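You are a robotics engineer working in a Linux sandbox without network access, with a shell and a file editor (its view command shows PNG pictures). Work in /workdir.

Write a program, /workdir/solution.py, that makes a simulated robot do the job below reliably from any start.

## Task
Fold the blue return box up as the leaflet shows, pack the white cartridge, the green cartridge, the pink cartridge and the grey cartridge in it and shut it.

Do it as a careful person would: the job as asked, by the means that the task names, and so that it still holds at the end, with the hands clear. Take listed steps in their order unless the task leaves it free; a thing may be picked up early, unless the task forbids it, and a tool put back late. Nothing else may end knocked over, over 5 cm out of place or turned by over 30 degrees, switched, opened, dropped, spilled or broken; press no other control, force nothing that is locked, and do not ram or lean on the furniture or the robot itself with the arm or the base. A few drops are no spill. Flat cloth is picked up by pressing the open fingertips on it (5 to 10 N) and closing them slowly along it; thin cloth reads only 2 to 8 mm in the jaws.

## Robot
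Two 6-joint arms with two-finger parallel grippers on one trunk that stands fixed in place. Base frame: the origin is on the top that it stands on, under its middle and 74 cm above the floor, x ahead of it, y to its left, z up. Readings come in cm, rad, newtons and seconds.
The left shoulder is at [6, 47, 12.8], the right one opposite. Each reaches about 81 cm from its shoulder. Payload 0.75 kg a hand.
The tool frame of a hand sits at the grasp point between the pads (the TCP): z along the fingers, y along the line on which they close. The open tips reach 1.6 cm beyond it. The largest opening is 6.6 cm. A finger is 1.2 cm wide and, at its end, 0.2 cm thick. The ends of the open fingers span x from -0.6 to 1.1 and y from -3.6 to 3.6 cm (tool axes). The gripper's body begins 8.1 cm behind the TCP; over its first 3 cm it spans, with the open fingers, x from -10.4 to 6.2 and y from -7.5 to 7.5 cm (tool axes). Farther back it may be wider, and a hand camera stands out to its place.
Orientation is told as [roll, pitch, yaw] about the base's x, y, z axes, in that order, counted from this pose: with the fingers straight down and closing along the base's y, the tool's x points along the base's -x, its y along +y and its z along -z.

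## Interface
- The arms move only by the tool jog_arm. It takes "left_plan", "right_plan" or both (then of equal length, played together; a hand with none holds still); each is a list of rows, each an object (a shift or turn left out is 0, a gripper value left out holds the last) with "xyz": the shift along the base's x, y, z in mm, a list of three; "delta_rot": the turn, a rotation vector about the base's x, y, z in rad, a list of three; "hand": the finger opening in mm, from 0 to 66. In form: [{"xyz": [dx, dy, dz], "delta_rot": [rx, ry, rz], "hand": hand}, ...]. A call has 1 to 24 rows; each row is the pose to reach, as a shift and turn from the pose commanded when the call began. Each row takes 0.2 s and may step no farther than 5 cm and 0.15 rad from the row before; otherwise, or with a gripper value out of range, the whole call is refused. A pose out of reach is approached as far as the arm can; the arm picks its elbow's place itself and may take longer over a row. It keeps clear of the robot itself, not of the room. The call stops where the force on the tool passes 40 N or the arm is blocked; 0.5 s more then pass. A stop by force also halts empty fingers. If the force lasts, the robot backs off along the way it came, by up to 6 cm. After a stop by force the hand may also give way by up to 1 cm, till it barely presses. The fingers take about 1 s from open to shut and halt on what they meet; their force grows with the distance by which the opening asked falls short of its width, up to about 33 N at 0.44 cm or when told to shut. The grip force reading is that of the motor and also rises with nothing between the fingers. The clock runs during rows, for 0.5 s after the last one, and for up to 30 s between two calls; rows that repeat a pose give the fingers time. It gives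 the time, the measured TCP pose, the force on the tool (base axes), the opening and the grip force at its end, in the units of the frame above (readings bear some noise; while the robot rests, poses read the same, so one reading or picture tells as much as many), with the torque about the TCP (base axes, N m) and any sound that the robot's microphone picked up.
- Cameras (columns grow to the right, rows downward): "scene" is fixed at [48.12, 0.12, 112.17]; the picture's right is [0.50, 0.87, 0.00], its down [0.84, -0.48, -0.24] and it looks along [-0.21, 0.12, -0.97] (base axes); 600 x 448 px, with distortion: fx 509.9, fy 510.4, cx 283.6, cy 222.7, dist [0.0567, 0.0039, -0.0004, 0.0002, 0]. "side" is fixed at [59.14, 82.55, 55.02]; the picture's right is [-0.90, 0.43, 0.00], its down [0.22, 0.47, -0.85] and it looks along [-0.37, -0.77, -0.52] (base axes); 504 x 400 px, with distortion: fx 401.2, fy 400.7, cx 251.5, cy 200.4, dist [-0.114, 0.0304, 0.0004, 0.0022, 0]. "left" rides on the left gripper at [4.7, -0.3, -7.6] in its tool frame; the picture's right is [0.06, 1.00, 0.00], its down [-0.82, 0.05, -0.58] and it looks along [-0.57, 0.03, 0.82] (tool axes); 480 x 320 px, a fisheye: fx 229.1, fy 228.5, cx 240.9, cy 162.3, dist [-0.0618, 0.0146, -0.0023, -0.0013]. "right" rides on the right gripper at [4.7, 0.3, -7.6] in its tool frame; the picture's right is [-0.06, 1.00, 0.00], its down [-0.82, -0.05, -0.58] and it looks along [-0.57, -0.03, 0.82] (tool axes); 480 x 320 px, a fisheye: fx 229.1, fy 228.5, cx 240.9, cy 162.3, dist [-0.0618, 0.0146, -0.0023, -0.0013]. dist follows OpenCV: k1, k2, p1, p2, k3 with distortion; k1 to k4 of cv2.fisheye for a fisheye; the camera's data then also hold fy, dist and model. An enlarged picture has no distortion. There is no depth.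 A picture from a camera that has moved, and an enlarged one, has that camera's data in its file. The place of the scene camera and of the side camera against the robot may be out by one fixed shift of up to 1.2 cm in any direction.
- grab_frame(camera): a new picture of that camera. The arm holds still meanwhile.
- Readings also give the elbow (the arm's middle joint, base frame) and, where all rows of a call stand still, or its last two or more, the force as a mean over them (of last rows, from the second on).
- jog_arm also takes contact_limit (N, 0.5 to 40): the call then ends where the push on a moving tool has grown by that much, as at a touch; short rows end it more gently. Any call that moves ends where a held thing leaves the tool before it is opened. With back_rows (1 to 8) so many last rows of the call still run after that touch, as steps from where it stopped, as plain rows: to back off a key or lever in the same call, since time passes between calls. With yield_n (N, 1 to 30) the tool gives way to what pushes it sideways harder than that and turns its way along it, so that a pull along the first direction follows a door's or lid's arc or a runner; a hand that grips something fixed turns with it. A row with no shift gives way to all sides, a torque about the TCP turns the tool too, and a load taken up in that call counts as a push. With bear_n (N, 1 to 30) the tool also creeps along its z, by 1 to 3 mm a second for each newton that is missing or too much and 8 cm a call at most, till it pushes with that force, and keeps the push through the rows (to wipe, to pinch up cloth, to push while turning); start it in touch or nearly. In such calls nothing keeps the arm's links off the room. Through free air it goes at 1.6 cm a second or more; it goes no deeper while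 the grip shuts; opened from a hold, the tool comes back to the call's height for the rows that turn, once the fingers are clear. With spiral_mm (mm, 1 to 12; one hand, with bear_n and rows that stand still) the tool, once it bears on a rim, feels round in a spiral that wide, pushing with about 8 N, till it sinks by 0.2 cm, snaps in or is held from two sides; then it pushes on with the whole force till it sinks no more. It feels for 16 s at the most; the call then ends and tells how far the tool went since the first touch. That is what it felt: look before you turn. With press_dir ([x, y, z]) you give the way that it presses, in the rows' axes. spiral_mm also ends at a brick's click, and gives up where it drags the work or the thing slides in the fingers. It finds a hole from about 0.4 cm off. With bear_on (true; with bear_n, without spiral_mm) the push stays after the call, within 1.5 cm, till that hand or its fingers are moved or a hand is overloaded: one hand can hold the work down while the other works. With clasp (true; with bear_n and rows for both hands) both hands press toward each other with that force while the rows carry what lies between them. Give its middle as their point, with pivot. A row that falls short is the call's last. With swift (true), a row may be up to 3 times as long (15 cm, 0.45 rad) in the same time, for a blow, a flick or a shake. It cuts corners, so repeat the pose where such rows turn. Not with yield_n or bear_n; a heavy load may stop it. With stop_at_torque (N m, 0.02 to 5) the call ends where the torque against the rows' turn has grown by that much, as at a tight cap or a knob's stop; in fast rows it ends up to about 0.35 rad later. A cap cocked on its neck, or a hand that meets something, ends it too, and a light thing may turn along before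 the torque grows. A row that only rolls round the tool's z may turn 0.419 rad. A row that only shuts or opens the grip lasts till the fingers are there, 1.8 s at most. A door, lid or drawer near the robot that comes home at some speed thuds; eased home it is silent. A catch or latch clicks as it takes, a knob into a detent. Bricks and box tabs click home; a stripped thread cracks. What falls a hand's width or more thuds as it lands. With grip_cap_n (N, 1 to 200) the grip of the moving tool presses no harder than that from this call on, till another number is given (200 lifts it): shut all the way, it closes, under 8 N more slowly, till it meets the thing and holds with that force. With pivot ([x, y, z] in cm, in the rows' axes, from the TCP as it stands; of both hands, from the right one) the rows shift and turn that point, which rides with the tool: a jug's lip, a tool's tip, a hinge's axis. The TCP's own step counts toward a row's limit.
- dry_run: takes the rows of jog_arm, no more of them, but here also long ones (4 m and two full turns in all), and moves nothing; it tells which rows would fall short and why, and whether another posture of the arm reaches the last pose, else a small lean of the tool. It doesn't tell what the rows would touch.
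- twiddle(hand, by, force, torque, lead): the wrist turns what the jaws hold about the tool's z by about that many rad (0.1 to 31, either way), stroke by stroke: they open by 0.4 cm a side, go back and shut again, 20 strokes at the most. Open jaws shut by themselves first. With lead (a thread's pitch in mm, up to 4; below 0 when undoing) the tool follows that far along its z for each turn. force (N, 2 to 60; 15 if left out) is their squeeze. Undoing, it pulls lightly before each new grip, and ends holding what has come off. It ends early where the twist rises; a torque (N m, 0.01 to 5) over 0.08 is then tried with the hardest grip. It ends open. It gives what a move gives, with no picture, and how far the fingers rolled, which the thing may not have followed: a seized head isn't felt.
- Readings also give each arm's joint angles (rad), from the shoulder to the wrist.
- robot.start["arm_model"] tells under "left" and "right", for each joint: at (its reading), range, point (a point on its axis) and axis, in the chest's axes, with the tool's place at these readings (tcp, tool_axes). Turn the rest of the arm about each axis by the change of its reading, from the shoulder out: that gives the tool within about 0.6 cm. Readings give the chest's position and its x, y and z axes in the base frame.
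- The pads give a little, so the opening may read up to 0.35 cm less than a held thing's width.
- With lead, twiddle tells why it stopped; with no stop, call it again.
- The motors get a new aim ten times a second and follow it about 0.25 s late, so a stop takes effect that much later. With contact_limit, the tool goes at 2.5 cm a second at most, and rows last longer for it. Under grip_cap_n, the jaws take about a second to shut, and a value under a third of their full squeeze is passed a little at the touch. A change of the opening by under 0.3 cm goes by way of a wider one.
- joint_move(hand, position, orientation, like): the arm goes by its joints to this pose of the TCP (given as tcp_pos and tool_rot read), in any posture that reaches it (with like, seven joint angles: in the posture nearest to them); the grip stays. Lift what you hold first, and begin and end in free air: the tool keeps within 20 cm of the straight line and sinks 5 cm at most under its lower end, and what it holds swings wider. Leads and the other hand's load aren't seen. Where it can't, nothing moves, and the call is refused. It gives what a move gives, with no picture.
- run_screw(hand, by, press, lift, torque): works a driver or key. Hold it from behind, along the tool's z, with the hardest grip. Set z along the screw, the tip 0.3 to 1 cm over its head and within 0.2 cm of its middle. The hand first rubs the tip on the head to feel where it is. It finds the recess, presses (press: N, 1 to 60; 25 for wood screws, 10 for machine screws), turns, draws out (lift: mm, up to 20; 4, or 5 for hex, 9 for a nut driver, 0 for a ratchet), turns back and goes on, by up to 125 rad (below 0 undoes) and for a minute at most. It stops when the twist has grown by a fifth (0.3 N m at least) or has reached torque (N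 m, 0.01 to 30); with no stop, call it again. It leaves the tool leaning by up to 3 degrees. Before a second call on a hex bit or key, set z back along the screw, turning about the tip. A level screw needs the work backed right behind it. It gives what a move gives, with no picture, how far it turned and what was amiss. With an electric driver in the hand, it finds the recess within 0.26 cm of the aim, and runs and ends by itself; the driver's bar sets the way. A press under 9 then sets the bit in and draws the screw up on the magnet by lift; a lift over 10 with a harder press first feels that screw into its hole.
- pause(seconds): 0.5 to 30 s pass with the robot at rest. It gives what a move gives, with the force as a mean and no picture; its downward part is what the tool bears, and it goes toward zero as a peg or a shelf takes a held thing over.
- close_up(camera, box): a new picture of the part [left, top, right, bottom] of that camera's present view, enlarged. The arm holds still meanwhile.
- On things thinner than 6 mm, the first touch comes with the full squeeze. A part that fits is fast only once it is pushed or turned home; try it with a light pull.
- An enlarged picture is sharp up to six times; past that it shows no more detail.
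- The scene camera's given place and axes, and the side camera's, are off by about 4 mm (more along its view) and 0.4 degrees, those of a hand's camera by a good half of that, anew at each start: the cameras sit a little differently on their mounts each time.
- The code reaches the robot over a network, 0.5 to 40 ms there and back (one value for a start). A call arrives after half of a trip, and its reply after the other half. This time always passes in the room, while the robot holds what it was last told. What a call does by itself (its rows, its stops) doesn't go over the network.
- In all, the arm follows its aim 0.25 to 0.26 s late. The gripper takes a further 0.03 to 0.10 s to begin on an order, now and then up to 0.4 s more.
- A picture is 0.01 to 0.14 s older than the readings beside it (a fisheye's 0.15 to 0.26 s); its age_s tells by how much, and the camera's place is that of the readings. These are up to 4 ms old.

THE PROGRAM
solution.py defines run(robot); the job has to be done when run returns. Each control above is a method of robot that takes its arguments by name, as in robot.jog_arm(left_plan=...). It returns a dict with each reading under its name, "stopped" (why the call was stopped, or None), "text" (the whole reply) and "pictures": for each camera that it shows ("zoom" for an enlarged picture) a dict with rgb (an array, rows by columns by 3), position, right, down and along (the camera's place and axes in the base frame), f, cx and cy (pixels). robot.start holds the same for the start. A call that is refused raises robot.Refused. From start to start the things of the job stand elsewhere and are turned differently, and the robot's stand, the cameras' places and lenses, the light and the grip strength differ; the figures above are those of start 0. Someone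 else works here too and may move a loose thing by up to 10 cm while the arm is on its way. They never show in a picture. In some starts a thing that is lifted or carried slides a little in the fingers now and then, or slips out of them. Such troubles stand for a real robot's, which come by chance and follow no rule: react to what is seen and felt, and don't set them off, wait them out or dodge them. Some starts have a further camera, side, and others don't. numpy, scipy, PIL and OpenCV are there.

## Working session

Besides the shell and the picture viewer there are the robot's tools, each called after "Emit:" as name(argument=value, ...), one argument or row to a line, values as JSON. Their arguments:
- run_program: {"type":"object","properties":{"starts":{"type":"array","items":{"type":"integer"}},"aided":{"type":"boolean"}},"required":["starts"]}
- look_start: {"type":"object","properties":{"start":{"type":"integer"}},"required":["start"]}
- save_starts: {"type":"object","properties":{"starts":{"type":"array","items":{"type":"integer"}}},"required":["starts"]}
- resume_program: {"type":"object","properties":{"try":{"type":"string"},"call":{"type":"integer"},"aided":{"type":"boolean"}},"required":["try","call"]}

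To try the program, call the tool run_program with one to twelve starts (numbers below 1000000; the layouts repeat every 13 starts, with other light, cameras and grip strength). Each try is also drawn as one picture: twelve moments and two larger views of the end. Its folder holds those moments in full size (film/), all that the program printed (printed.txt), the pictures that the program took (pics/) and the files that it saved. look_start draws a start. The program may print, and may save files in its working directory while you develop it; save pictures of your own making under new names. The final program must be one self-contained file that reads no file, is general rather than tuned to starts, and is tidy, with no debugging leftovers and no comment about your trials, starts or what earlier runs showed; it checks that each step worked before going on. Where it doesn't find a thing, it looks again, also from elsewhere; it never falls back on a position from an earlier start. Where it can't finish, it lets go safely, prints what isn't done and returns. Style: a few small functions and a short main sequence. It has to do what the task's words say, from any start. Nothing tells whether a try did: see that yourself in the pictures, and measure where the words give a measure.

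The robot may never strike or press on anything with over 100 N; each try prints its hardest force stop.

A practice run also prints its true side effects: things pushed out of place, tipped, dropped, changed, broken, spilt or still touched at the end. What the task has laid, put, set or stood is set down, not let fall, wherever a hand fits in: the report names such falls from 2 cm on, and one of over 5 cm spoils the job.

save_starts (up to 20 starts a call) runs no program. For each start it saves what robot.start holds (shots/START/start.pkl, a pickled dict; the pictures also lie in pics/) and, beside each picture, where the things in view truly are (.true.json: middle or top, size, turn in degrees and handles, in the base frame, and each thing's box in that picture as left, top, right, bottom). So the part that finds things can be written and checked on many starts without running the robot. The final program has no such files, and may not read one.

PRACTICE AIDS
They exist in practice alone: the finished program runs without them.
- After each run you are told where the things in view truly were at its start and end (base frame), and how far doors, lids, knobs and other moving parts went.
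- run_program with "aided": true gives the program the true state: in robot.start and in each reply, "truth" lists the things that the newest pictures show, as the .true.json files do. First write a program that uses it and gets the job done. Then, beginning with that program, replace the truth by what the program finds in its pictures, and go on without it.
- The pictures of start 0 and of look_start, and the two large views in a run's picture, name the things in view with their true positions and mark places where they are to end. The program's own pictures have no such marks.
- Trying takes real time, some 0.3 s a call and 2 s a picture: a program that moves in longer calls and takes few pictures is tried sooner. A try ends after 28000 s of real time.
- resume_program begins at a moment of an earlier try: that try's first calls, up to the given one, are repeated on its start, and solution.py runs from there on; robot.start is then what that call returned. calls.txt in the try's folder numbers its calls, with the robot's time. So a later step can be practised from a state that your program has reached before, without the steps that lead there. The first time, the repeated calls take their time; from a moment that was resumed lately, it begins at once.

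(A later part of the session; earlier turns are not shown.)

```bash
cd /workdir/dev/n; wc -l *.py; cat 3_steps.py
```

```text
  277 1_arms.py
  352 2_vision.py
  756 3_steps.py
   15 4_main.py
  152 dbg.py
   10 ed.py
   15 t_b.py
   23 t_cal.py
   24 t_car.py
   31 t_car2.py
   12 t_ear.py
   14 t_ear2.py
    9 t_ear3.py
   13 t_ear4.py
    9 t_ear5.py
   11 t_l2.py
   15 t_lid.py
   13 t_lim.py
   32 t_look.py
   20 t_m2.py
   20 t_meas.py
   12 t_mont.py
    9 t_shut.py
 1844 total


# ---------------------------------------------------------------- moves that many steps share

END = {LEFT: 1, RIGHT: -1}  # the end of the box, along u, at which each hand works


def attempt(step, bot, *args):
    """Does a step, and again from where it left off if it fails."""
    for _ in range(2):
        try:
            return step(bot, *args)
        except Failed as trouble:
            print(f"Trying again: {trouble}.")
    return step(bot, *args)


def approach(bot, side, pose, gap, raised=False, via=9 * Z):
    """Brings a hand to pose(box), in free air, and looks at the box from there; again if it has moved."""
    bot.swing(side, shifted(pose(bot.box), via), raised)
    bot.look()
    for _ in range(3):
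        bot.move(side, [shifted(pose(bot.box), via), pose(bot.box)], gap)
        bot.settle(side)
        if bot.look(side) < 1.5:
            return bot.box
        bot.shift(side, via)
    raise Failed("the box does not stay in place")


def let_go(bot, side):
    """Frees a hand from whatever it is at, setting down what it carries, and parks it."""
    arm = bot.arms[side]
    if 2.5 < arm.gap < 3.9 and arm.force > 10:
        for _ in range(2):
            bot.bear(side, 2, 24)
    bot.move(side, [arm.pose])
    bot.grip(side, min(arm.gap + 2.5, OPEN))
    bot.move(side, [shifted(backed(arm.aim, 1), Z), shifted(backed(arm.aim, 7), 3 * Z)])
    bot.park(side)


def release(bot, side, gap=4.):
    """Lets go of a wall held from above."""
    bot.move(side, [bot.arms[side].pose])
    bot.grip(side, gap)
    bot.shift(side, 7 * Z, 11 * Z + 14 * END[side] * Y + 3 * X)


def hold_front(bot, side, facing=1):
    """Grips the front wall from above, which stands it upright; the gripper's bulky side faces its own end or not."""
    def pose(box, up=0):
        outward = END[side] * box.U
        return backed((box(3 * END[side], -6.65, 4.6), aimed(slope(-outward, 78), facing * outward)), up)
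    box = approach(bot, side, lambda box: shifted(pose(box, 5.5), -.6 * box.V), 3.8, via=5 * Z + 8 * END[side] * Y)
    bot.move(side, [shifted(pose(box), -.6 * box.V)], step=1)
    bot.play({side: line(bot.arms[side].aim, pose(box), rows=5)}, {side: np.linspace(3.3, 1, 5)})
    if not .1 < bot.grip(side) < .6:
        release(bot, side)
        raise Failed("the front wall is not in the jaws")
    bot.expect({"front": 90})


def drag(bot, side, goal):
    """Slides the box to a place by the wall that this hand holds."""
    bot.look()
    for _ in range(3):
        box, (p, R) = bot.box, bot.arms[side].pose
        if apart(box, goal) < 1.2:
            return
        places = np.linspace(box.place, goal.place, 4 + int(np.abs((goal.place - box.place) * [1, 1, .3]).max()))
        path = [(place(*(p - box.origin) @ box.R), place.R @ box.R.T @ R) for place in starmap(Box, places)]
        bot.move(side, path[:1])
        bot.play({side: path}, bear_n=2, press_dir=DOWN)
        bot.box = Box(*goal.place, box.folds)
        bot.look()
    check(apart(bot.box, goal) < 2, "the box does not slide to its place")


def hold_box(bot, side, goal, force, facing=1):
    """Takes the box by its front wall, brings it to a place and keeps it pressed down there."""
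    hold_front(bot, side, facing)
    try:
        drag(bot, side, goal)
    except Failed:
        release(bot, side)
        raise
    bot.bear(side, force, bear_on=True)


def pry(bot, side, edge, inward, R):
    """Bends a flat flap up: a fingertip on the table is pushed against its edge and raised."""
    arm = bot.arms[side]
    bot.move(side, [tip_at(edge - .8 * inward + .9 * Z, R, OPEN)])
    bot.bear(side, 2, 9)
    bot.play({side: line(arm.aim, shifted(arm.aim, 1.2 * inward), .3)}, bear_n=2, press_dir=DOWN)
    bot.play({side: [arm.aim] * 6}, {side: np.linspace(5.5, 1.2, 6)})
    bot.shift(side, 1.3 * inward + 2.6 * Z, step=.4)
    bot.shift(side, -5.5 * inward + 1.2 * Z, gap=4, step=1)


# ---------------------------------------------------------------- getting ready

HOME = Box(27.2, -18.3, 90)  # here the lid rises clear of the mast, and the left flap lies clear of the tray


def find_blank(bot):
    """Looks for the flat box with the scene camera and, failing that, with each hand's."""
    def found(view):
        bot.box = track([view], search(view, Box(25, 0, 0), range(0, 360, 4)))
        return support([view], bot.box) > SEEN
    if found(bot.scene_view()):
        return
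    for side in SIDES:
        bot.swing(side, (28 * X + 14 * END[side] * Y + 30 * Z, aimed(-Z, END[side] * Y)))
        view = bot.hand_view(side)
        bot.park(side)
        if found(bot.scene_view()) or found(view):
            return
    raise Failed("the flat box is not in sight")


def on_blank(box, side, z):
    """The pose in which a hand's shut fingers press on its end of the flat blank."""
    if side == LEFT:
        return tip_at(box(15, 0, z), aimed(slope(-Y, 72), X))
    return tip_at(box(-21, 0, z), aimed(slope(Y, 80), -Y + .3 * X))


def at_home(box):
    return np.all(np.abs(box.place - HOME.place) < [2, 2.2, 6]) and box(9.45, 28, 0)[1] < -7.3


def square_up(bot):
    """Both hands press on the ends of the blank and slide it to where it is folded."""
    for side in (RIGHT, LEFT):
        bot.swing(side, on_blank(bot.box, side, 14))
    bot.look()
    box = bot.box
    for side in SIDES:
        bot.move(side, [on_blank(box, side, 14), on_blank(box, side, 3.5)], 0)
        bot.settle(side)
        bot.move(side, [on_blank(box, side, 1.5)])
        bot.bear(side, 4, 10)
    ahead = HOME.place - box.place
    ahead[2] += np.clip(.4 * ahead[2], -3, 4)  # the card turns a little less than the fingertips do
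    way = [Box(*box.place + ahead * [share**.7, share**.7, share]) for share in np.linspace(0, 1, 21)]
    paths = {side: [shifted(bot.arms[side].aim, on_blank(place, side, 0)[0] - on_blank(box, side, 0)[0])
                    for place in way] for side in SIDES}
    bot.play(paths, bear_n=4, press_dir=DOWN)
    bot.play({side: line(bot.arms[side].aim, paths[side][-1], rows=4) for side in SIDES}, bear_n=4, press_dir=DOWN)
    for side in SIDES:
        bot.shift(side, 3 * Z, 13 * Z, gap=OPEN)
    bot.park(LEFT)
    bot.box = HOME
    bot.look()
    check(at_home(bot.box), "the flat box did not slide to its place")


def calibrate_scene(bot):
    """Finds how far the scene camera's height is out, from the size of the blank."""
    view = bot.scene_view(bot.box.rim()[0], 4)

    def world(values):
        return Box(*values[:3]), [View(view.picture, (view.eye + values[3] * Z, view.axes))]
    values, _ = fit(world, [*bot.box.place, 0], [2, 2, 6, 2], (.8, .4))
    bot.box, bot.scene_rise = Box(*values[:3]), bot.scene_rise + values[3]


def calibrate(bot, side):
    """Finds an arm's errors by looking at the blank in several postures."""
    out, shots = END[side] * Y, []
    for dip, mount, far, high, raised in ((90, X, 7, 12, False), (70, -X, 5, 12, False), (30, -out - Z, 13, 16, False),
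                                          (35, X, 17, 9, False), (70, out, 7, 12, False), (50, Z, 12, 12, True)):
        if bot.try_swing(side, tip_at(27 * X - 5 * Y + far * out + high * Z, aimed(slope(-out, dip), mount)), raised):
            shots.append(bot.shot(side))
    check(bot.look() < .5, "the box was moved while the arm measured it")
    errors, count = arm_errors(shots, bot.box)
    check(len(shots) > 3 and count > 500, f"the {side} hand's camera does not see the box")
    bot.arms[side].errors = errors
    bot.arms[side].learn()


def get_ready(bot):
    """Brings the blank to its place, measures the robot against it, and holds it down with the right hand."""
    find_blank(bot)
    if not at_home(bot.box):
        attempt(square_up, bot)
    calibrate_scene(bot)
    try:
        calibrate(bot, RIGHT)
        box = approach(bot, RIGHT, lambda box: on_blank(box, RIGHT, 4), 0)
        check(apart(box, HOME) < 3.5, "the flat box has been moved")
        bot.move(RIGHT, [on_blank(box, RIGHT, 1)])
        bot.bear(RIGHT, 6, bear_on=True)
        calibrate(bot, LEFT)
    except Failed:
        for side in SIDES:
            let_go(bot, side)
        raise


# ---------------------------------------------------------------- folding the box

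WALL = {1: "back", -1: "front"}  # by their side along v


def ear_grip(box, wall, angle, most=90):
    """The left hand's pose on a wall's ear as the wall folds; the ear's bend keeps the gripper off the table."""
    bend = np.radians(min(np.interp(angle, [0, 10, 20, 45, 90, 175], [38, 35, 36, 42, 5, -36]), most))
    skew = np.radians(np.interp(angle, [30, 80], [-14 if wall < 0 else -3, 21]))
    up, inner = slope(wall * box.V, -angle), slope(wall * box.V, -angle - 90)
    ear = np.cos(bend) * box.U + np.sin(bend) * inner
    return box(10.47, wall * 6.65, .15) + 4.1 * up + 2.8 * ear, aimed(-np.cos(skew) * ear - np.sin(skew) * up, up)


def under_ear(box, wall):
    return aimed(slope(-box.U, 33) - .15 * (wall < 0) * box.V, wall * box.V)


def pry_ear(bot, wall):
    """Bends a wall's flat ear at the left end up from the table."""
    ear = WALL[wall] + " ear", 1
    box = approach(bot, LEFT, lambda box: tip_at(box(18, wall * 9.4, 3), under_ear(box, wall), OPEN), OPEN, True,
                   6 * Z + 6 * Y)
    pry(bot, LEFT, box(16.83, wall * 9.4, 0), -box.U, under_ear(box, wall))
    bot.look(LEFT, unsure=[within(ear, 0, 40, 4)])
    check(bot.box.folds[ear] > 11, "the ear has not come up")


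def take_ear(bot, wall):
    """Grips a wall's ear at the left end; returns how far up the wall already stands."""
    angle = bot.box.folds.get(WALL[wall], 0)
    if angle > 15:
        box = approach(bot, LEFT, lambda box: backed(ear_grip(box, wall, angle, 28), 7), OPEN, True)
        bot.move(LEFT, [ear_grip(box, wall, angle, 28)], step=1)
    else:
        attempt(pry_ear, bot, wall)
        box, angle = bot.box, 0
        below, R = backed(ear_grip(box, wall, 0), -TIP)[0] * [1, 1, 0], under_ear(box, wall)
        bot.move(LEFT, [tip_at(below + far * box.U + high * Z, R, 4) for far, high in ((8, 2), (7, .9))], 4)
        bot.settle(LEFT)
        bot.move(LEFT, [tip_at(below + .6 * box.U + .8 * Z, R, 4)], step=.8)
    bot.play({LEFT: line(bot.arms[LEFT].aim, ear_grip(box, wall, angle), rows=6)}, {LEFT: np.linspace(3.4, 0, 6)})
    bot.grip(LEFT)
    return angle


def fold_wall(bot, wall):
    """Folds the front or back wall by its ear, far enough past upright that it springs back to nearly that."""
    def swing_wall(angles):
        return not bot.play({LEFT: [ear_grip(box, wall, angle) for angle in angles]}) and bot.arms[LEFT].gap > .1
    name, start, box = WALL[wall], take_ear(bot, wall), bot.box
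    folded = bot.arms[LEFT].gap > .1 and swing_wall([*np.arange(start, 30, 2.5), *np.arange(max(start, 30), 156, 5)])
    if folded:
        if wall < 0:
            bot.bear(LEFT, 18, 8)
        swing_wall(range(150, 89, -5))
        bot.expect({name: 78, (name + " ear", 1): 0})
    bot.grip(LEFT, 3)
    bot.shift(LEFT, 7 * box.U + 3 * Z, 12 * box.U + 8 * Z)
    bot.look(LEFT, unsure=[within(name, 0, 94), within("lid", -40, 10)])
    check(folded and bot.box.folds[name] > 60, f"the {name} wall does not stand")


def ears(end, angle):
    return {(name + " ear", end): angle for name in WALL.values()}


def unsure_ears(end):
    return [within(ear, 0, 120, 4) for ear in ears(end, 0)]


def least_ear(box, end):
    return min(map(box.folds.get, ears(end, 0)))


def push_ears(bot, side):
    """Sweeps both ears of an end inward, past square, with the shut fingers."""
    def pose(box, u, v, z):
        return tip_at(box(END[side] * u, v, z), aimed(slope(-END[side] * box.U, 38), Z))
    box = approach(bot, side, lambda box: pose(box, 21, -8, 6), 0, True, 6 * Z + 3 * END[side] * Y)
    way = (19, 10.5, 4), (14.3, 10.3, 3.3), (14, 6, 3.3), (12, 4, 3.5), (9.5, 4, 3.5), (7.5, 5, 3.5), (9, 3.5, 4), (19, 2, 5)
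    bot.move(side, [pose(box, u, wall * v, z) for wall in (-1, 1) for u, v, z in way] + [pose(box, 21, 0, 10)], step=1.5)
    bot.expect(ears(END[side], 70))
    bot.look(side, unsure=[within("back", 56, 90), *unsure_ears(END[side])])
    check(least_ear(bot.box, END[side]) > 45, "an ear has not gone in")


def at_end(box, side, u, z, dip, gap):
    """The pose for working on an end wall, by the place of the outer fingertip."""
    outward = END[side] * box.U
    skew = np.interp(dip, [55, 90], [0, .16]) * box.V  # keeps the forearm off the upright lid
    return tip_at(box(END[side] * u, -.5, z), aimed(slope(-outward, dip) + skew, -box.V), gap, outward - Z)


def tilt_box(bot, degrees):
    """The left hand, which grips the finished end wall, tilts the other end of the box up."""
    box, (p, R) = bot.box, bot.arms[LEFT].pose
    turn, foot = rot(box.V * np.radians(degrees)), box(10.8, 0, 0)
    p = foot + turn @ (box(10.45, (p - foot) @ box.V, p[2]) - foot)
    bot.play({LEFT: line(bot.arms[LEFT].aim, (p, turn @ aimed(-Z, -box.V)), rows=4)})


def flap(end, outer, roll):
    """The folds of an end's flap: of its outer wall, and of the two creases above it together."""
    return {("outer", end): outer, ("top", end): roll / 2, ("inner", end): roll / 2}


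def look_at_flap(bot, side, *more):
    """How far up an end's outer wall stands."""
    states = [*product(range(0, 61, 5), range(0, 131, 10)), *more]
    bot.look(side, unsure=[[flap(END[side], *state) for state in states], within("lid", -30, 10)])
    return bot.box.folds["outer", END[side]]


def pry_end(bot):
    """Bends the edge of the flat flap at the left end up from the table."""
    box = approach(bot, LEFT, lambda box: at_end(box, LEFT, 25, 3, 33, OPEN), OPEN)
    pry(bot, LEFT, box(24.05, 0, 0), -box.U, at_end(box, LEFT, 0, 0, 33, 0)[1])
    bot.look(LEFT, unsure=[within(("inner", 1), 0, 40, 4)])
    check(bot.box.folds["inner", 1] > 8, "the end flap's edge has not come up")


def lift_end(bot, side, dip=40):
    """Lifts an end's flap against the ears and bends its inner wall over, so that it springs back only halfway."""
    box = approach(bot, side, lambda box: at_end(box, side, 27, 4, dip, OPEN), OPEN, via=3 * Z)
    edge = box.rim()[0][RIM_PANEL == list(PANELS).index(("inner", END[side])), 2].max()
    entry = np.clip(edge - 3, .6 if side == LEFT else .8, 3.2)
    bot.move(side, [at_end(box, side, 25.5, entry, dip, OPEN)])
    bot.settle(side)
    if side == RIGHT:
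        tilt_box(bot, 4)
    under = 22.2, 3  # a flat flap's edge would stick on the pad, so it is raised before the finger slides under it
    bot.move(side, [at_end(box, side, *point, dip, OPEN) for point in ((23, entry), under)], step=.6)
< truncated lines 361-440 >
...tabs into the base."""
    end, arm = END[side], bot.arms[side]
    if bot.box.folds["outer", end] < 40:
        attempt(lift_end, bot, side)
    low = np.clip(6.3 * np.sin(np.radians(bot.box.folds["outer", end])) - 1, 1.4, 3.4)
    keys = [(26, low, 40, 5.5), (20, low, 38, 5.5), (16.3, low, 36, 5.5), (14, 3.7, 35, 5.5), (11.5, 3.7, 35, 5.5),
            (11.4, 3.7, 55, 4.6), (11.9, 4.5, 75, 4.2), (12, 4.3, 85, 3.9), (11.9, 3.6, 90, 4), (12, 3.4, 97, 3.8),
            (12.4, 2.9, 103, 3.5), (12.15, 2.6, 103, 2.5)]
    box = approach(bot, side, lambda box: at_end(box, side, *keys[0]), 5.5, via=6 * Z)
    if not any(bot.follow(side, pair, lambda *key: at_end(box, side, *key)) or np.linalg.norm(arm.lag) > 1.6
               for pair in zip(keys, keys[1:])):
        bot.grip(side)
        bot.grip(side, 0, 12)  # leaning, the jaws press the wall's foot to the ears and leave its top free to sink
        bot.bear(side, 18, 10)
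    bot.move(side, [arm.pose])
    bot.grip(side, min(arm.gap + 3, OPEN))
    bot.move(side, [at_end(box, side, 13.2, 10, 90, 4.5)])
    bot.move(side, [at_end(box, side, 20, 13, 50, OPEN), at_end(box, side, 25, 7, 36, OPEN)], OPEN)
    check(look_at_flap(bot, side, (90, 180)) > 80 or bot.clicked, "the end wall springs open")
    press_end(bot, side, -1, 14)
    bot.move(side, [on_end(bot.box, side, 10, -1, 9), on_end(bot.box, side, 15, -1, 12)], step=1.5)
    if not bot.clicked:
        bot.move(side, [at_end(box, side, 20, 13, 50, OPEN), at_end(box, side, 25, 7, 36, OPEN)], OPEN)
        look_at_flap(bot, side, (90, 180))
        raise Failed("the end wall's tabs have not clicked home")
    bot.expect(flap(end, 90, 180) | ears(end, 90))


def on_end(box, side, u, v, z):
    return tip_at(box(END[side] * u, v, z), aimed(slope(-END[side] * box.U, 35), -box.V))


def press_end(bot, side, v, force, **options):
    """Lays the shut fingers on top of an end wall and presses, which also drives its tabs into the base."""
    bot.move(side, [on_end(bot.box, side, 14, v, 8.5)], 0)
    bot.settle(side)
    bot.move(side, [on_end(bot.box, side, 9.8, v, 7.8)], step=1)
    bot.bear(side, force, 10, **options)


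def hold_end(bot):
    """The left hand, which is over the finished end wall, grips it."""
    bot.look(LEFT)
    pose = bot.box(10.45, -.5, 4.4), aimed(-Z, -bot.box.V)
    bot.move(LEFT, [backed(pose, 6)], 3)
    bot.settle(LEFT)
    bot.move(LEFT, [pose], step=1)
    if not .5 < bot.grip(LEFT) < 1.4:
        release(bot, LEFT)
        raise Failed("the end wall is not in the jaws")


def fold_walls(bot):
    for wall in WALL:
        attempt(fold_wall, bot, wall)
    bot.shift(RIGHT, 12 * Z)


def fold_left_end(bot):
    attempt(hold_box, bot, RIGHT, bot.box, 8)
    attempt(push_ears, bot, LEFT)
    attempt(pry_end, bot)
    attempt(lift_end, bot, LEFT, 34)
    bot.shift(LEFT, 8 * Z)
    bot.park(LEFT)
    drag(bot, RIGHT, Box(28, -4, 90))
    release(bot, RIGHT)
    bot.expect({"front": 81})
    attempt(hold_box, bot, LEFT, Box(28, -4, 90), 10)
    attempt(push_ears, bot, RIGHT)
    attempt(lie_across_ears, bot)
    ease_back_wall(bot)
    release(bot, LEFT)
    crease_ears(bot, LEFT)
    nudge_wing(bot)
    bot.clicked = False
    attempt(roll_end, bot, LEFT)


def fold_right_end(bot):
    attempt(hold_end, bot)
    bot.shift(RIGHT, 4 * Z, 8 * Z - 8 * Y)
    drag(bot, LEFT, Box(27, 4, 90))
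    tilt_box(bot, -1)
    crease_ears(bot, RIGHT)
    bot.clicked = False
    attempt(roll_end, bot, RIGHT)
    bot.shift(RIGHT, 3 * Z - 20 * Y)
    bot.park(RIGHT)


# ---------------------------------------------------------------- packing

CARTRIDGES = 4
SLOTS = [(-4.7, 3.2), (1.7, 3.2), (-1.7, -2.2), (4.7, -2.2)] + [(u, v) for v in (3.2, .5, -2.2) for u in range(-5, 6)]


def leaning(point, along):
    """The pose for a cartridge that lies along a direction; the gripper leans toward that end."""
    return point + .6 * along, aimed(slope(-along, 73), along)


def survey(bot):
    """The cartridges in the box and those outside it; the left hand's camera looks for any that are missing."""
    bot.park(LEFT)
    bot.look()
    box, found = bot.box, []

    def add(view, middle):
        seen = sorted(found + find_cartridges(view, middle, 16), key=lambda one: -one.score)
        found[:] = [one for k, one in enumerate(seen)
                    if all(np.linalg.norm(one.top - other.top) > 2.6 for other in seen[:k])][:CARTRIDGES]
    for middle in (30, 38), (28, 8), (8, 28), (28, -22):
        if len(found) < CARTRIDGES:
            add(bot.scene_view(level_grid(middle, 16, 3.9, 2).reshape(-1, 3), 4), middle)
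    for x, y, toward in (*box(0, -1, 0)[:2], -box.V), (32, 26, X), (32, 42, X), (14, 26, -Y):
        if len(found) < CARTRIDGES:
            bot.swing(LEFT, leaning(np.array([x, y, 14]), toward))
            add(bot.hand_view(LEFT), (x, y))
    check(len(found) == CARTRIDGES, "a cartridge is not in sight")
    inside = [np.all(np.abs((one.top - box.origin) @ box.R)[:2] < [9, 5.5]) for one in found]
    return [list(compress(found, np.equal(inside, where))) for where in (True, False)]


def next_in_turn(loose):
    """White, green, pink, grey: of those that are left, the first."""
    green_to_pink = sorted(loose, key=lambda one: (one.colour[0] - one.colour[1]) / one.colour.sum())
    if len(loose) == CARTRIDGES:
        return max(green_to_pink[1:-1], key=lambda one: one.colour.sum())
    return green_to_pink[0 if len(loose) == 3 else -1]


def pick(bot, cartridge):
    """Grips a cartridge across its middle, after a look from close by, and lifts it."""
    def pose(cartridge, up):
        away = np.sign(cartridge.along @ (unit(cartridge.top - SHOULDER[LEFT]) + .3 * X))
        return shifted(leaning(cartridge.top, away * cartridge.along), (up - .1) * Z)
    bot.swing(LEFT, pose(cartridge, 12))
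    for _ in range(3):
        bot.move(LEFT, [pose(cartridge, 9), pose(cartridge, 4.5)], 5.4)
        bot.settle(LEFT)
        near = find_cartridges(bot.hand_view(LEFT), cartridge.top, 4)
        check(near, "the cartridge is no longer where it was")
        before, cartridge = cartridge, min(near, key=lambda one: np.linalg.norm(one.top - cartridge.top))
        if np.linalg.norm(cartridge.top - before.top) < 1:
            break
    bot.move(LEFT, [pose(cartridge, 2.5), pose(cartridge, 0)], step=1)
    held = 3 < bot.grip(LEFT) < 3.8
    if not held:
        bot.grip(LEFT, 5.4)
    bot.shift(LEFT, 3 * Z, 9.5 * Z)
    check(held, "the cartridge is not in the jaws")


def put_in(bot, packed):
    """Sets the held cartridge down on a free spot of the box's floor."""
    def room(slot):
        ends = bot.box(*slot, CARTRIDGE_TOP) + np.outer([-1, 0, 1], bot.box.V)
        return min([4.2] + [np.linalg.norm(ends - one.top - k * one.along, axis=1).min()
                            for one in packed for k in (-1, 0, 1)])

    def pose(up):
        return leaning(bot.box(*slot, 2.3 + up), -bot.box.V)
    slot = max(SLOTS, key=room)
    bot.move(LEFT, [shifted(pose(9.5), -6 * bot.box.V), pose(9)], step=2)
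    bot.look(LEFT)
    bot.move(LEFT, [pose(9), pose(3.5)], step=2)
    bot.settle(LEFT)
    if bot.arms[LEFT].gap > 2.5:
        bot.move(LEFT, [pose(.8 if room(slot) > 3.5 else 2.6)], step=1)
        bot.bear(LEFT, 2, 6)
    bot.grip(LEFT, 4.4)
    bot.shift(LEFT, 4 * Z, 10 * Z - 2 * bot.box.V, 13 * Z - 12 * bot.box.V, step=2)


def pack(bot):
    """Packs the cartridges in the order of their names."""
    drag(bot, LEFT, Box(27, -1, 145))
    release(bot, LEFT, 3)
    for _ in range(3 * CARTRIDGES):
        packed, loose = attempt(survey, bot)
        if not loose:
            return
        try:
            pick(bot, next_in_turn(loose))
            put_in(bot, packed)
        except Failed as trouble:
            print(f"Trying again: {trouble}.")
    raise Failed("a cartridge is still outside the box")


# ---------------------------------------------------------------- shutting the box

def lid_axes(box, angle):
    """The lid's hinge, and the directions up the lid and out of its inner face when it leans forward by an angle."""
    hinge = box(0, 6.65, .15) + 6.38 * slope(box.V, -box.folds["back"])
    return hinge, slope(-box.V, angle - 90), slope(-box.V, angle)


def at_wing(box, side, angle, u, up, out, turn, gap):
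    """The pose with the lid's side between the jaws, by the place of the fingertip in front of the lid."""
    hinge, S, N = lid_axes(box, angle)
    outward, turn = END[side] * box.U, np.radians(turn)
    R = aimed(-np.cos(turn) * outward - np.sin(turn) * N - .27 * S, S)
    return tip_at(hinge + u * outward + up * S + out * N, R, gap, N)


def at_tuck(box, fold, radius=4.7):
    """The pose in which the right hand's shut fingers push the tuck flap to a fold."""
    hinge, S, N = lid_axes(box, lean(box))
    crease, c, s = hinge + 6 * box.U + 13 * S, np.cos(np.radians(fold)), np.sin(np.radians(fold))
    point = crease + radius * (c * S + s * N) + .5 * (s * S - c * N)
    return tip_at(point, aimed(.45 * box.U + .45 * box.V - .77 * Z, -box.V))


def lean(box):
    return box.folds["back"] + box.folds["lid"] - 90


def pinch_wing(bot, side):
    """Sweeps a wing round with one finger while the other backs the lid, and pinches it flat on the lid."""
    keys = [(17.5, 6.2, -2.8, 0, 6), (12.9, 6.2, -2.8, 0, 6), (12.9, 6.2, -1, 0, 6), (12.8, 6.2, 2.3, 12, 6),
            (12.4, 6.2, 3.7, 30, 6), (11.3, 6.4, 4.4, 45, 6), (9.9, 7.2, 4.5, 32, 6), (8.2, 8.6, 3.7, 10, 6),
            (7.3, 9.8, 3, 0, 4.8), (7.3, 10.1, .9, 0, 1.7)]
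    bot.look(unsure=[[{"back": 90, "lid": lid} for lid in range(-30, 61, 2)]])
    box = approach(bot, side, lambda box: at_wing(box, side, lean(box), *keys[0]), 6, True, 2 * Z + 2 * END[side] * Y)
    bot.follow(side, keys, lambda *key: at_wing(box, side, lean(box), *key))
    bot.settle(side)
    if not .45 < bot.grip(side) < .9:
        leave_wing(bot, side)
        raise Failed("the wing is not pinched against the lid")
    bot.expect({("wing", END[side]): 170})


def leave_wing(bot, side):
    """Lets go of the lid and its wing, and measures how far the wing springs back."""
    box, wing = bot.box, ("wing", END[side])
    keys = [(7.3, 10, .6, 0, 1.1), (7.3, 10, 3, 0, 4.8), (13, 9, 3, 0, 4.8), (19, 9, 3, 0, 4.8)]
    bot.follow(side, keys, lambda *key: at_wing(box, side, lean(box), *key))
    bot.look(side, unsure=[within(wing, 0, 120, 4)])
    return bot.box.folds[wing]


def fold_wing(bot, side):
    pinch_wing(bot, side)
    check(leave_wing(bot, side) > 86, "the wing springs back too far")


def turn_lid(bot, angle, with_tuck=False):
    """The left hand turns the lid by its pinched wing; the right may go along on the tuck flap, above the front wall."""
    box, (left, right) = bot.box, bot.arms.values()
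    hinge, tip = lid_axes(box, 0)[0], backed(right.pose, -TIP)[0]
    steps = np.linspace(0, angle - lean(box), 2 + int(abs(angle - lean(box)) / 2))[1:]
    turns = rot(np.outer(np.radians(steps), box.U))
    paths = {LEFT: [(hinge + turn @ (left.aim[0] - hinge), turn @ left.aim[1]) for turn in turns]}
    if with_tuck:
        paths[RIGHT] = [shifted(right.aim, np.maximum(hinge + turn @ (tip - hinge), [-99, -99, 7.9]) - tip) for turn in turns]
    bot.play(paths)
    bot.expect({"lid": angle + 90 - box.folds["back"]})


def look_at_tuck(bot, less, more):
    """The tuck flap's fold, which is at most so much less or more than it was."""
    lid, tuck = lean(bot.box), bot.box.folds.get("tuck", 0)
    states = product(np.arange(lid - 16, lid + 17, 4), np.arange(max(tuck - less, -10), min(tuck + more, 130) + 1, 8))
    bot.look(LEFT, RIGHT, unsure=[[{"back": 90, "lid": lid, "tuck": tuck} for lid, tuck in states]])
    return bot.box.folds["tuck"]


def push_tuck(bot):
    """Pushes the tuck flap on in steps, looking after each, because lid and arms give way."""
    for _ in range(9):
        fold = look_at_tuck(bot, 16, 48)
        if fold > 109:
            return
        path = [at_tuck(bot.box, angle) for angle in np.linspace(fold, min(fold + 32, 121), 9)[1:]]
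        bot.play({RIGHT: [shifted(pose, -bot.arms[RIGHT].lag) for pose in path]})
    raise Failed("the tuck flap does not fold")


def tuck_in(bot):
    """The left hand lowers the lid while the right folds the tuck flap in behind the front wall."""
    turn_lid(bot, 36)
    bot.settle(LEFT)
    bot.swing(RIGHT, shifted(at_tuck(bot.box, -35), 5 * Z - 10 * bot.box.U))
    fold, box = look_at_tuck(bot, 70, 8), bot.box
    bot.move(RIGHT, [at_tuck(box, fold - 40, 8), at_tuck(box, fold - 35)], 0)
    bot.settle(RIGHT)
    bot.play({RIGHT: [at_tuck(box, fold + more) for more in range(-30, 26, 5)]})
    try:
        for angle in 54, 73:
            push_tuck(bot)
            turn_lid(bot, angle, with_tuck=True)
    finally:
        bot.shift(RIGHT, 2 * Z - 2.5 * box.V, 7 * Z - 4 * box.V - 6 * box.U, 9 * Z - 20 * box.U, step=1.5)
    turn_lid(bot, 76)
    check(look_at_tuck(bot, 70, 0) > 88 and lean(bot.box) > 69, "the tuck flap has not gone in")


def leave_lid(bot):
    """The right hand holds the box down by its end wall while the left draws its fingers out from under the lid."""
    box = approach(bot, RIGHT, lambda box: on_end(box, RIGHT, 14, -3.5, 8.5), 0, via=4 * Z - 3 * Y)
    press_end(bot, RIGHT, -3.5, 7, bear_on=True)
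    keys = [(7.3, 10, .45, 0, .7), (7.6, 10, 1.1, -10, 1.4), (8, 10, 1.7, -20, 2), (10.5, 10, 1.7, -20, 2),
            (15, 10, 1.2, -20, 2)]
    bot.follow(LEFT, keys, lambda *key: at_wing(box, LEFT, 75, *key))
    bot.shift(LEFT, 5 * box.U + 5 * Z)
    bot.move(RIGHT, [on_end(box, RIGHT, u, -3.5, z) for u, z in ((10, 8), (14, 9), (18, 13))], step=1)
    bot.expect({("wing", 1): 92})
    bot.look(LEFT, RIGHT, unsure=[within("lid", 20, 94)])
    check(bot.box.folds["lid"] > 64, "the tuck flap has not gone in")


def press_lid(bot):
    """Presses the lid down on the walls, and looks along it for blue where a lid that had sprung up would be."""
    def pose(box, z):
        return tip_at(box(0, -4, z), aimed(slope(box.U, 55), -box.V))
    box = approach(bot, RIGHT, lambda box: pose(box, 13), 0, via=3 * Z)
    bot.move(RIGHT, [pose(box, 10)], step=1)
    bot.bear(RIGHT, 8, 24)
    bot.move(RIGHT, [pose(box, 13), on_end(box, RIGHT, 15, -3.5, 13), on_end(box, RIGHT, 19, -3.5, 6)], OPEN)
    bot.expect({"back": 90, "lid": 90, "tuck": 90})
    bot.look()
    above = np.array([[bot.box(u, -5.5, 7.9) for u in range(2, 9)]])
    check(np.median(blueness(bot.hand_view(RIGHT).colours(above))) < .2, "the lid does not stay down")


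def fold_wings(bot):
    """Folds the right wing, and leaves the left hand with the left one pinched against the lid."""
    attempt(hold_box, bot, LEFT, Box(29, 3, 90), 14, -1)
    attempt(fold_wing, bot, RIGHT)
    bot.shift(RIGHT, 6 * Z - 4 * Y)
    release(bot, LEFT)
    attempt(hold_box, bot, RIGHT, Box(28, -4, 90), 14)
    attempt(pinch_wing, bot, LEFT)
    release(bot, RIGHT)


def shut(bot):
    attempt(tuck_in, bot)
    leave_lid(bot)
    attempt(press_lid, bot)
```

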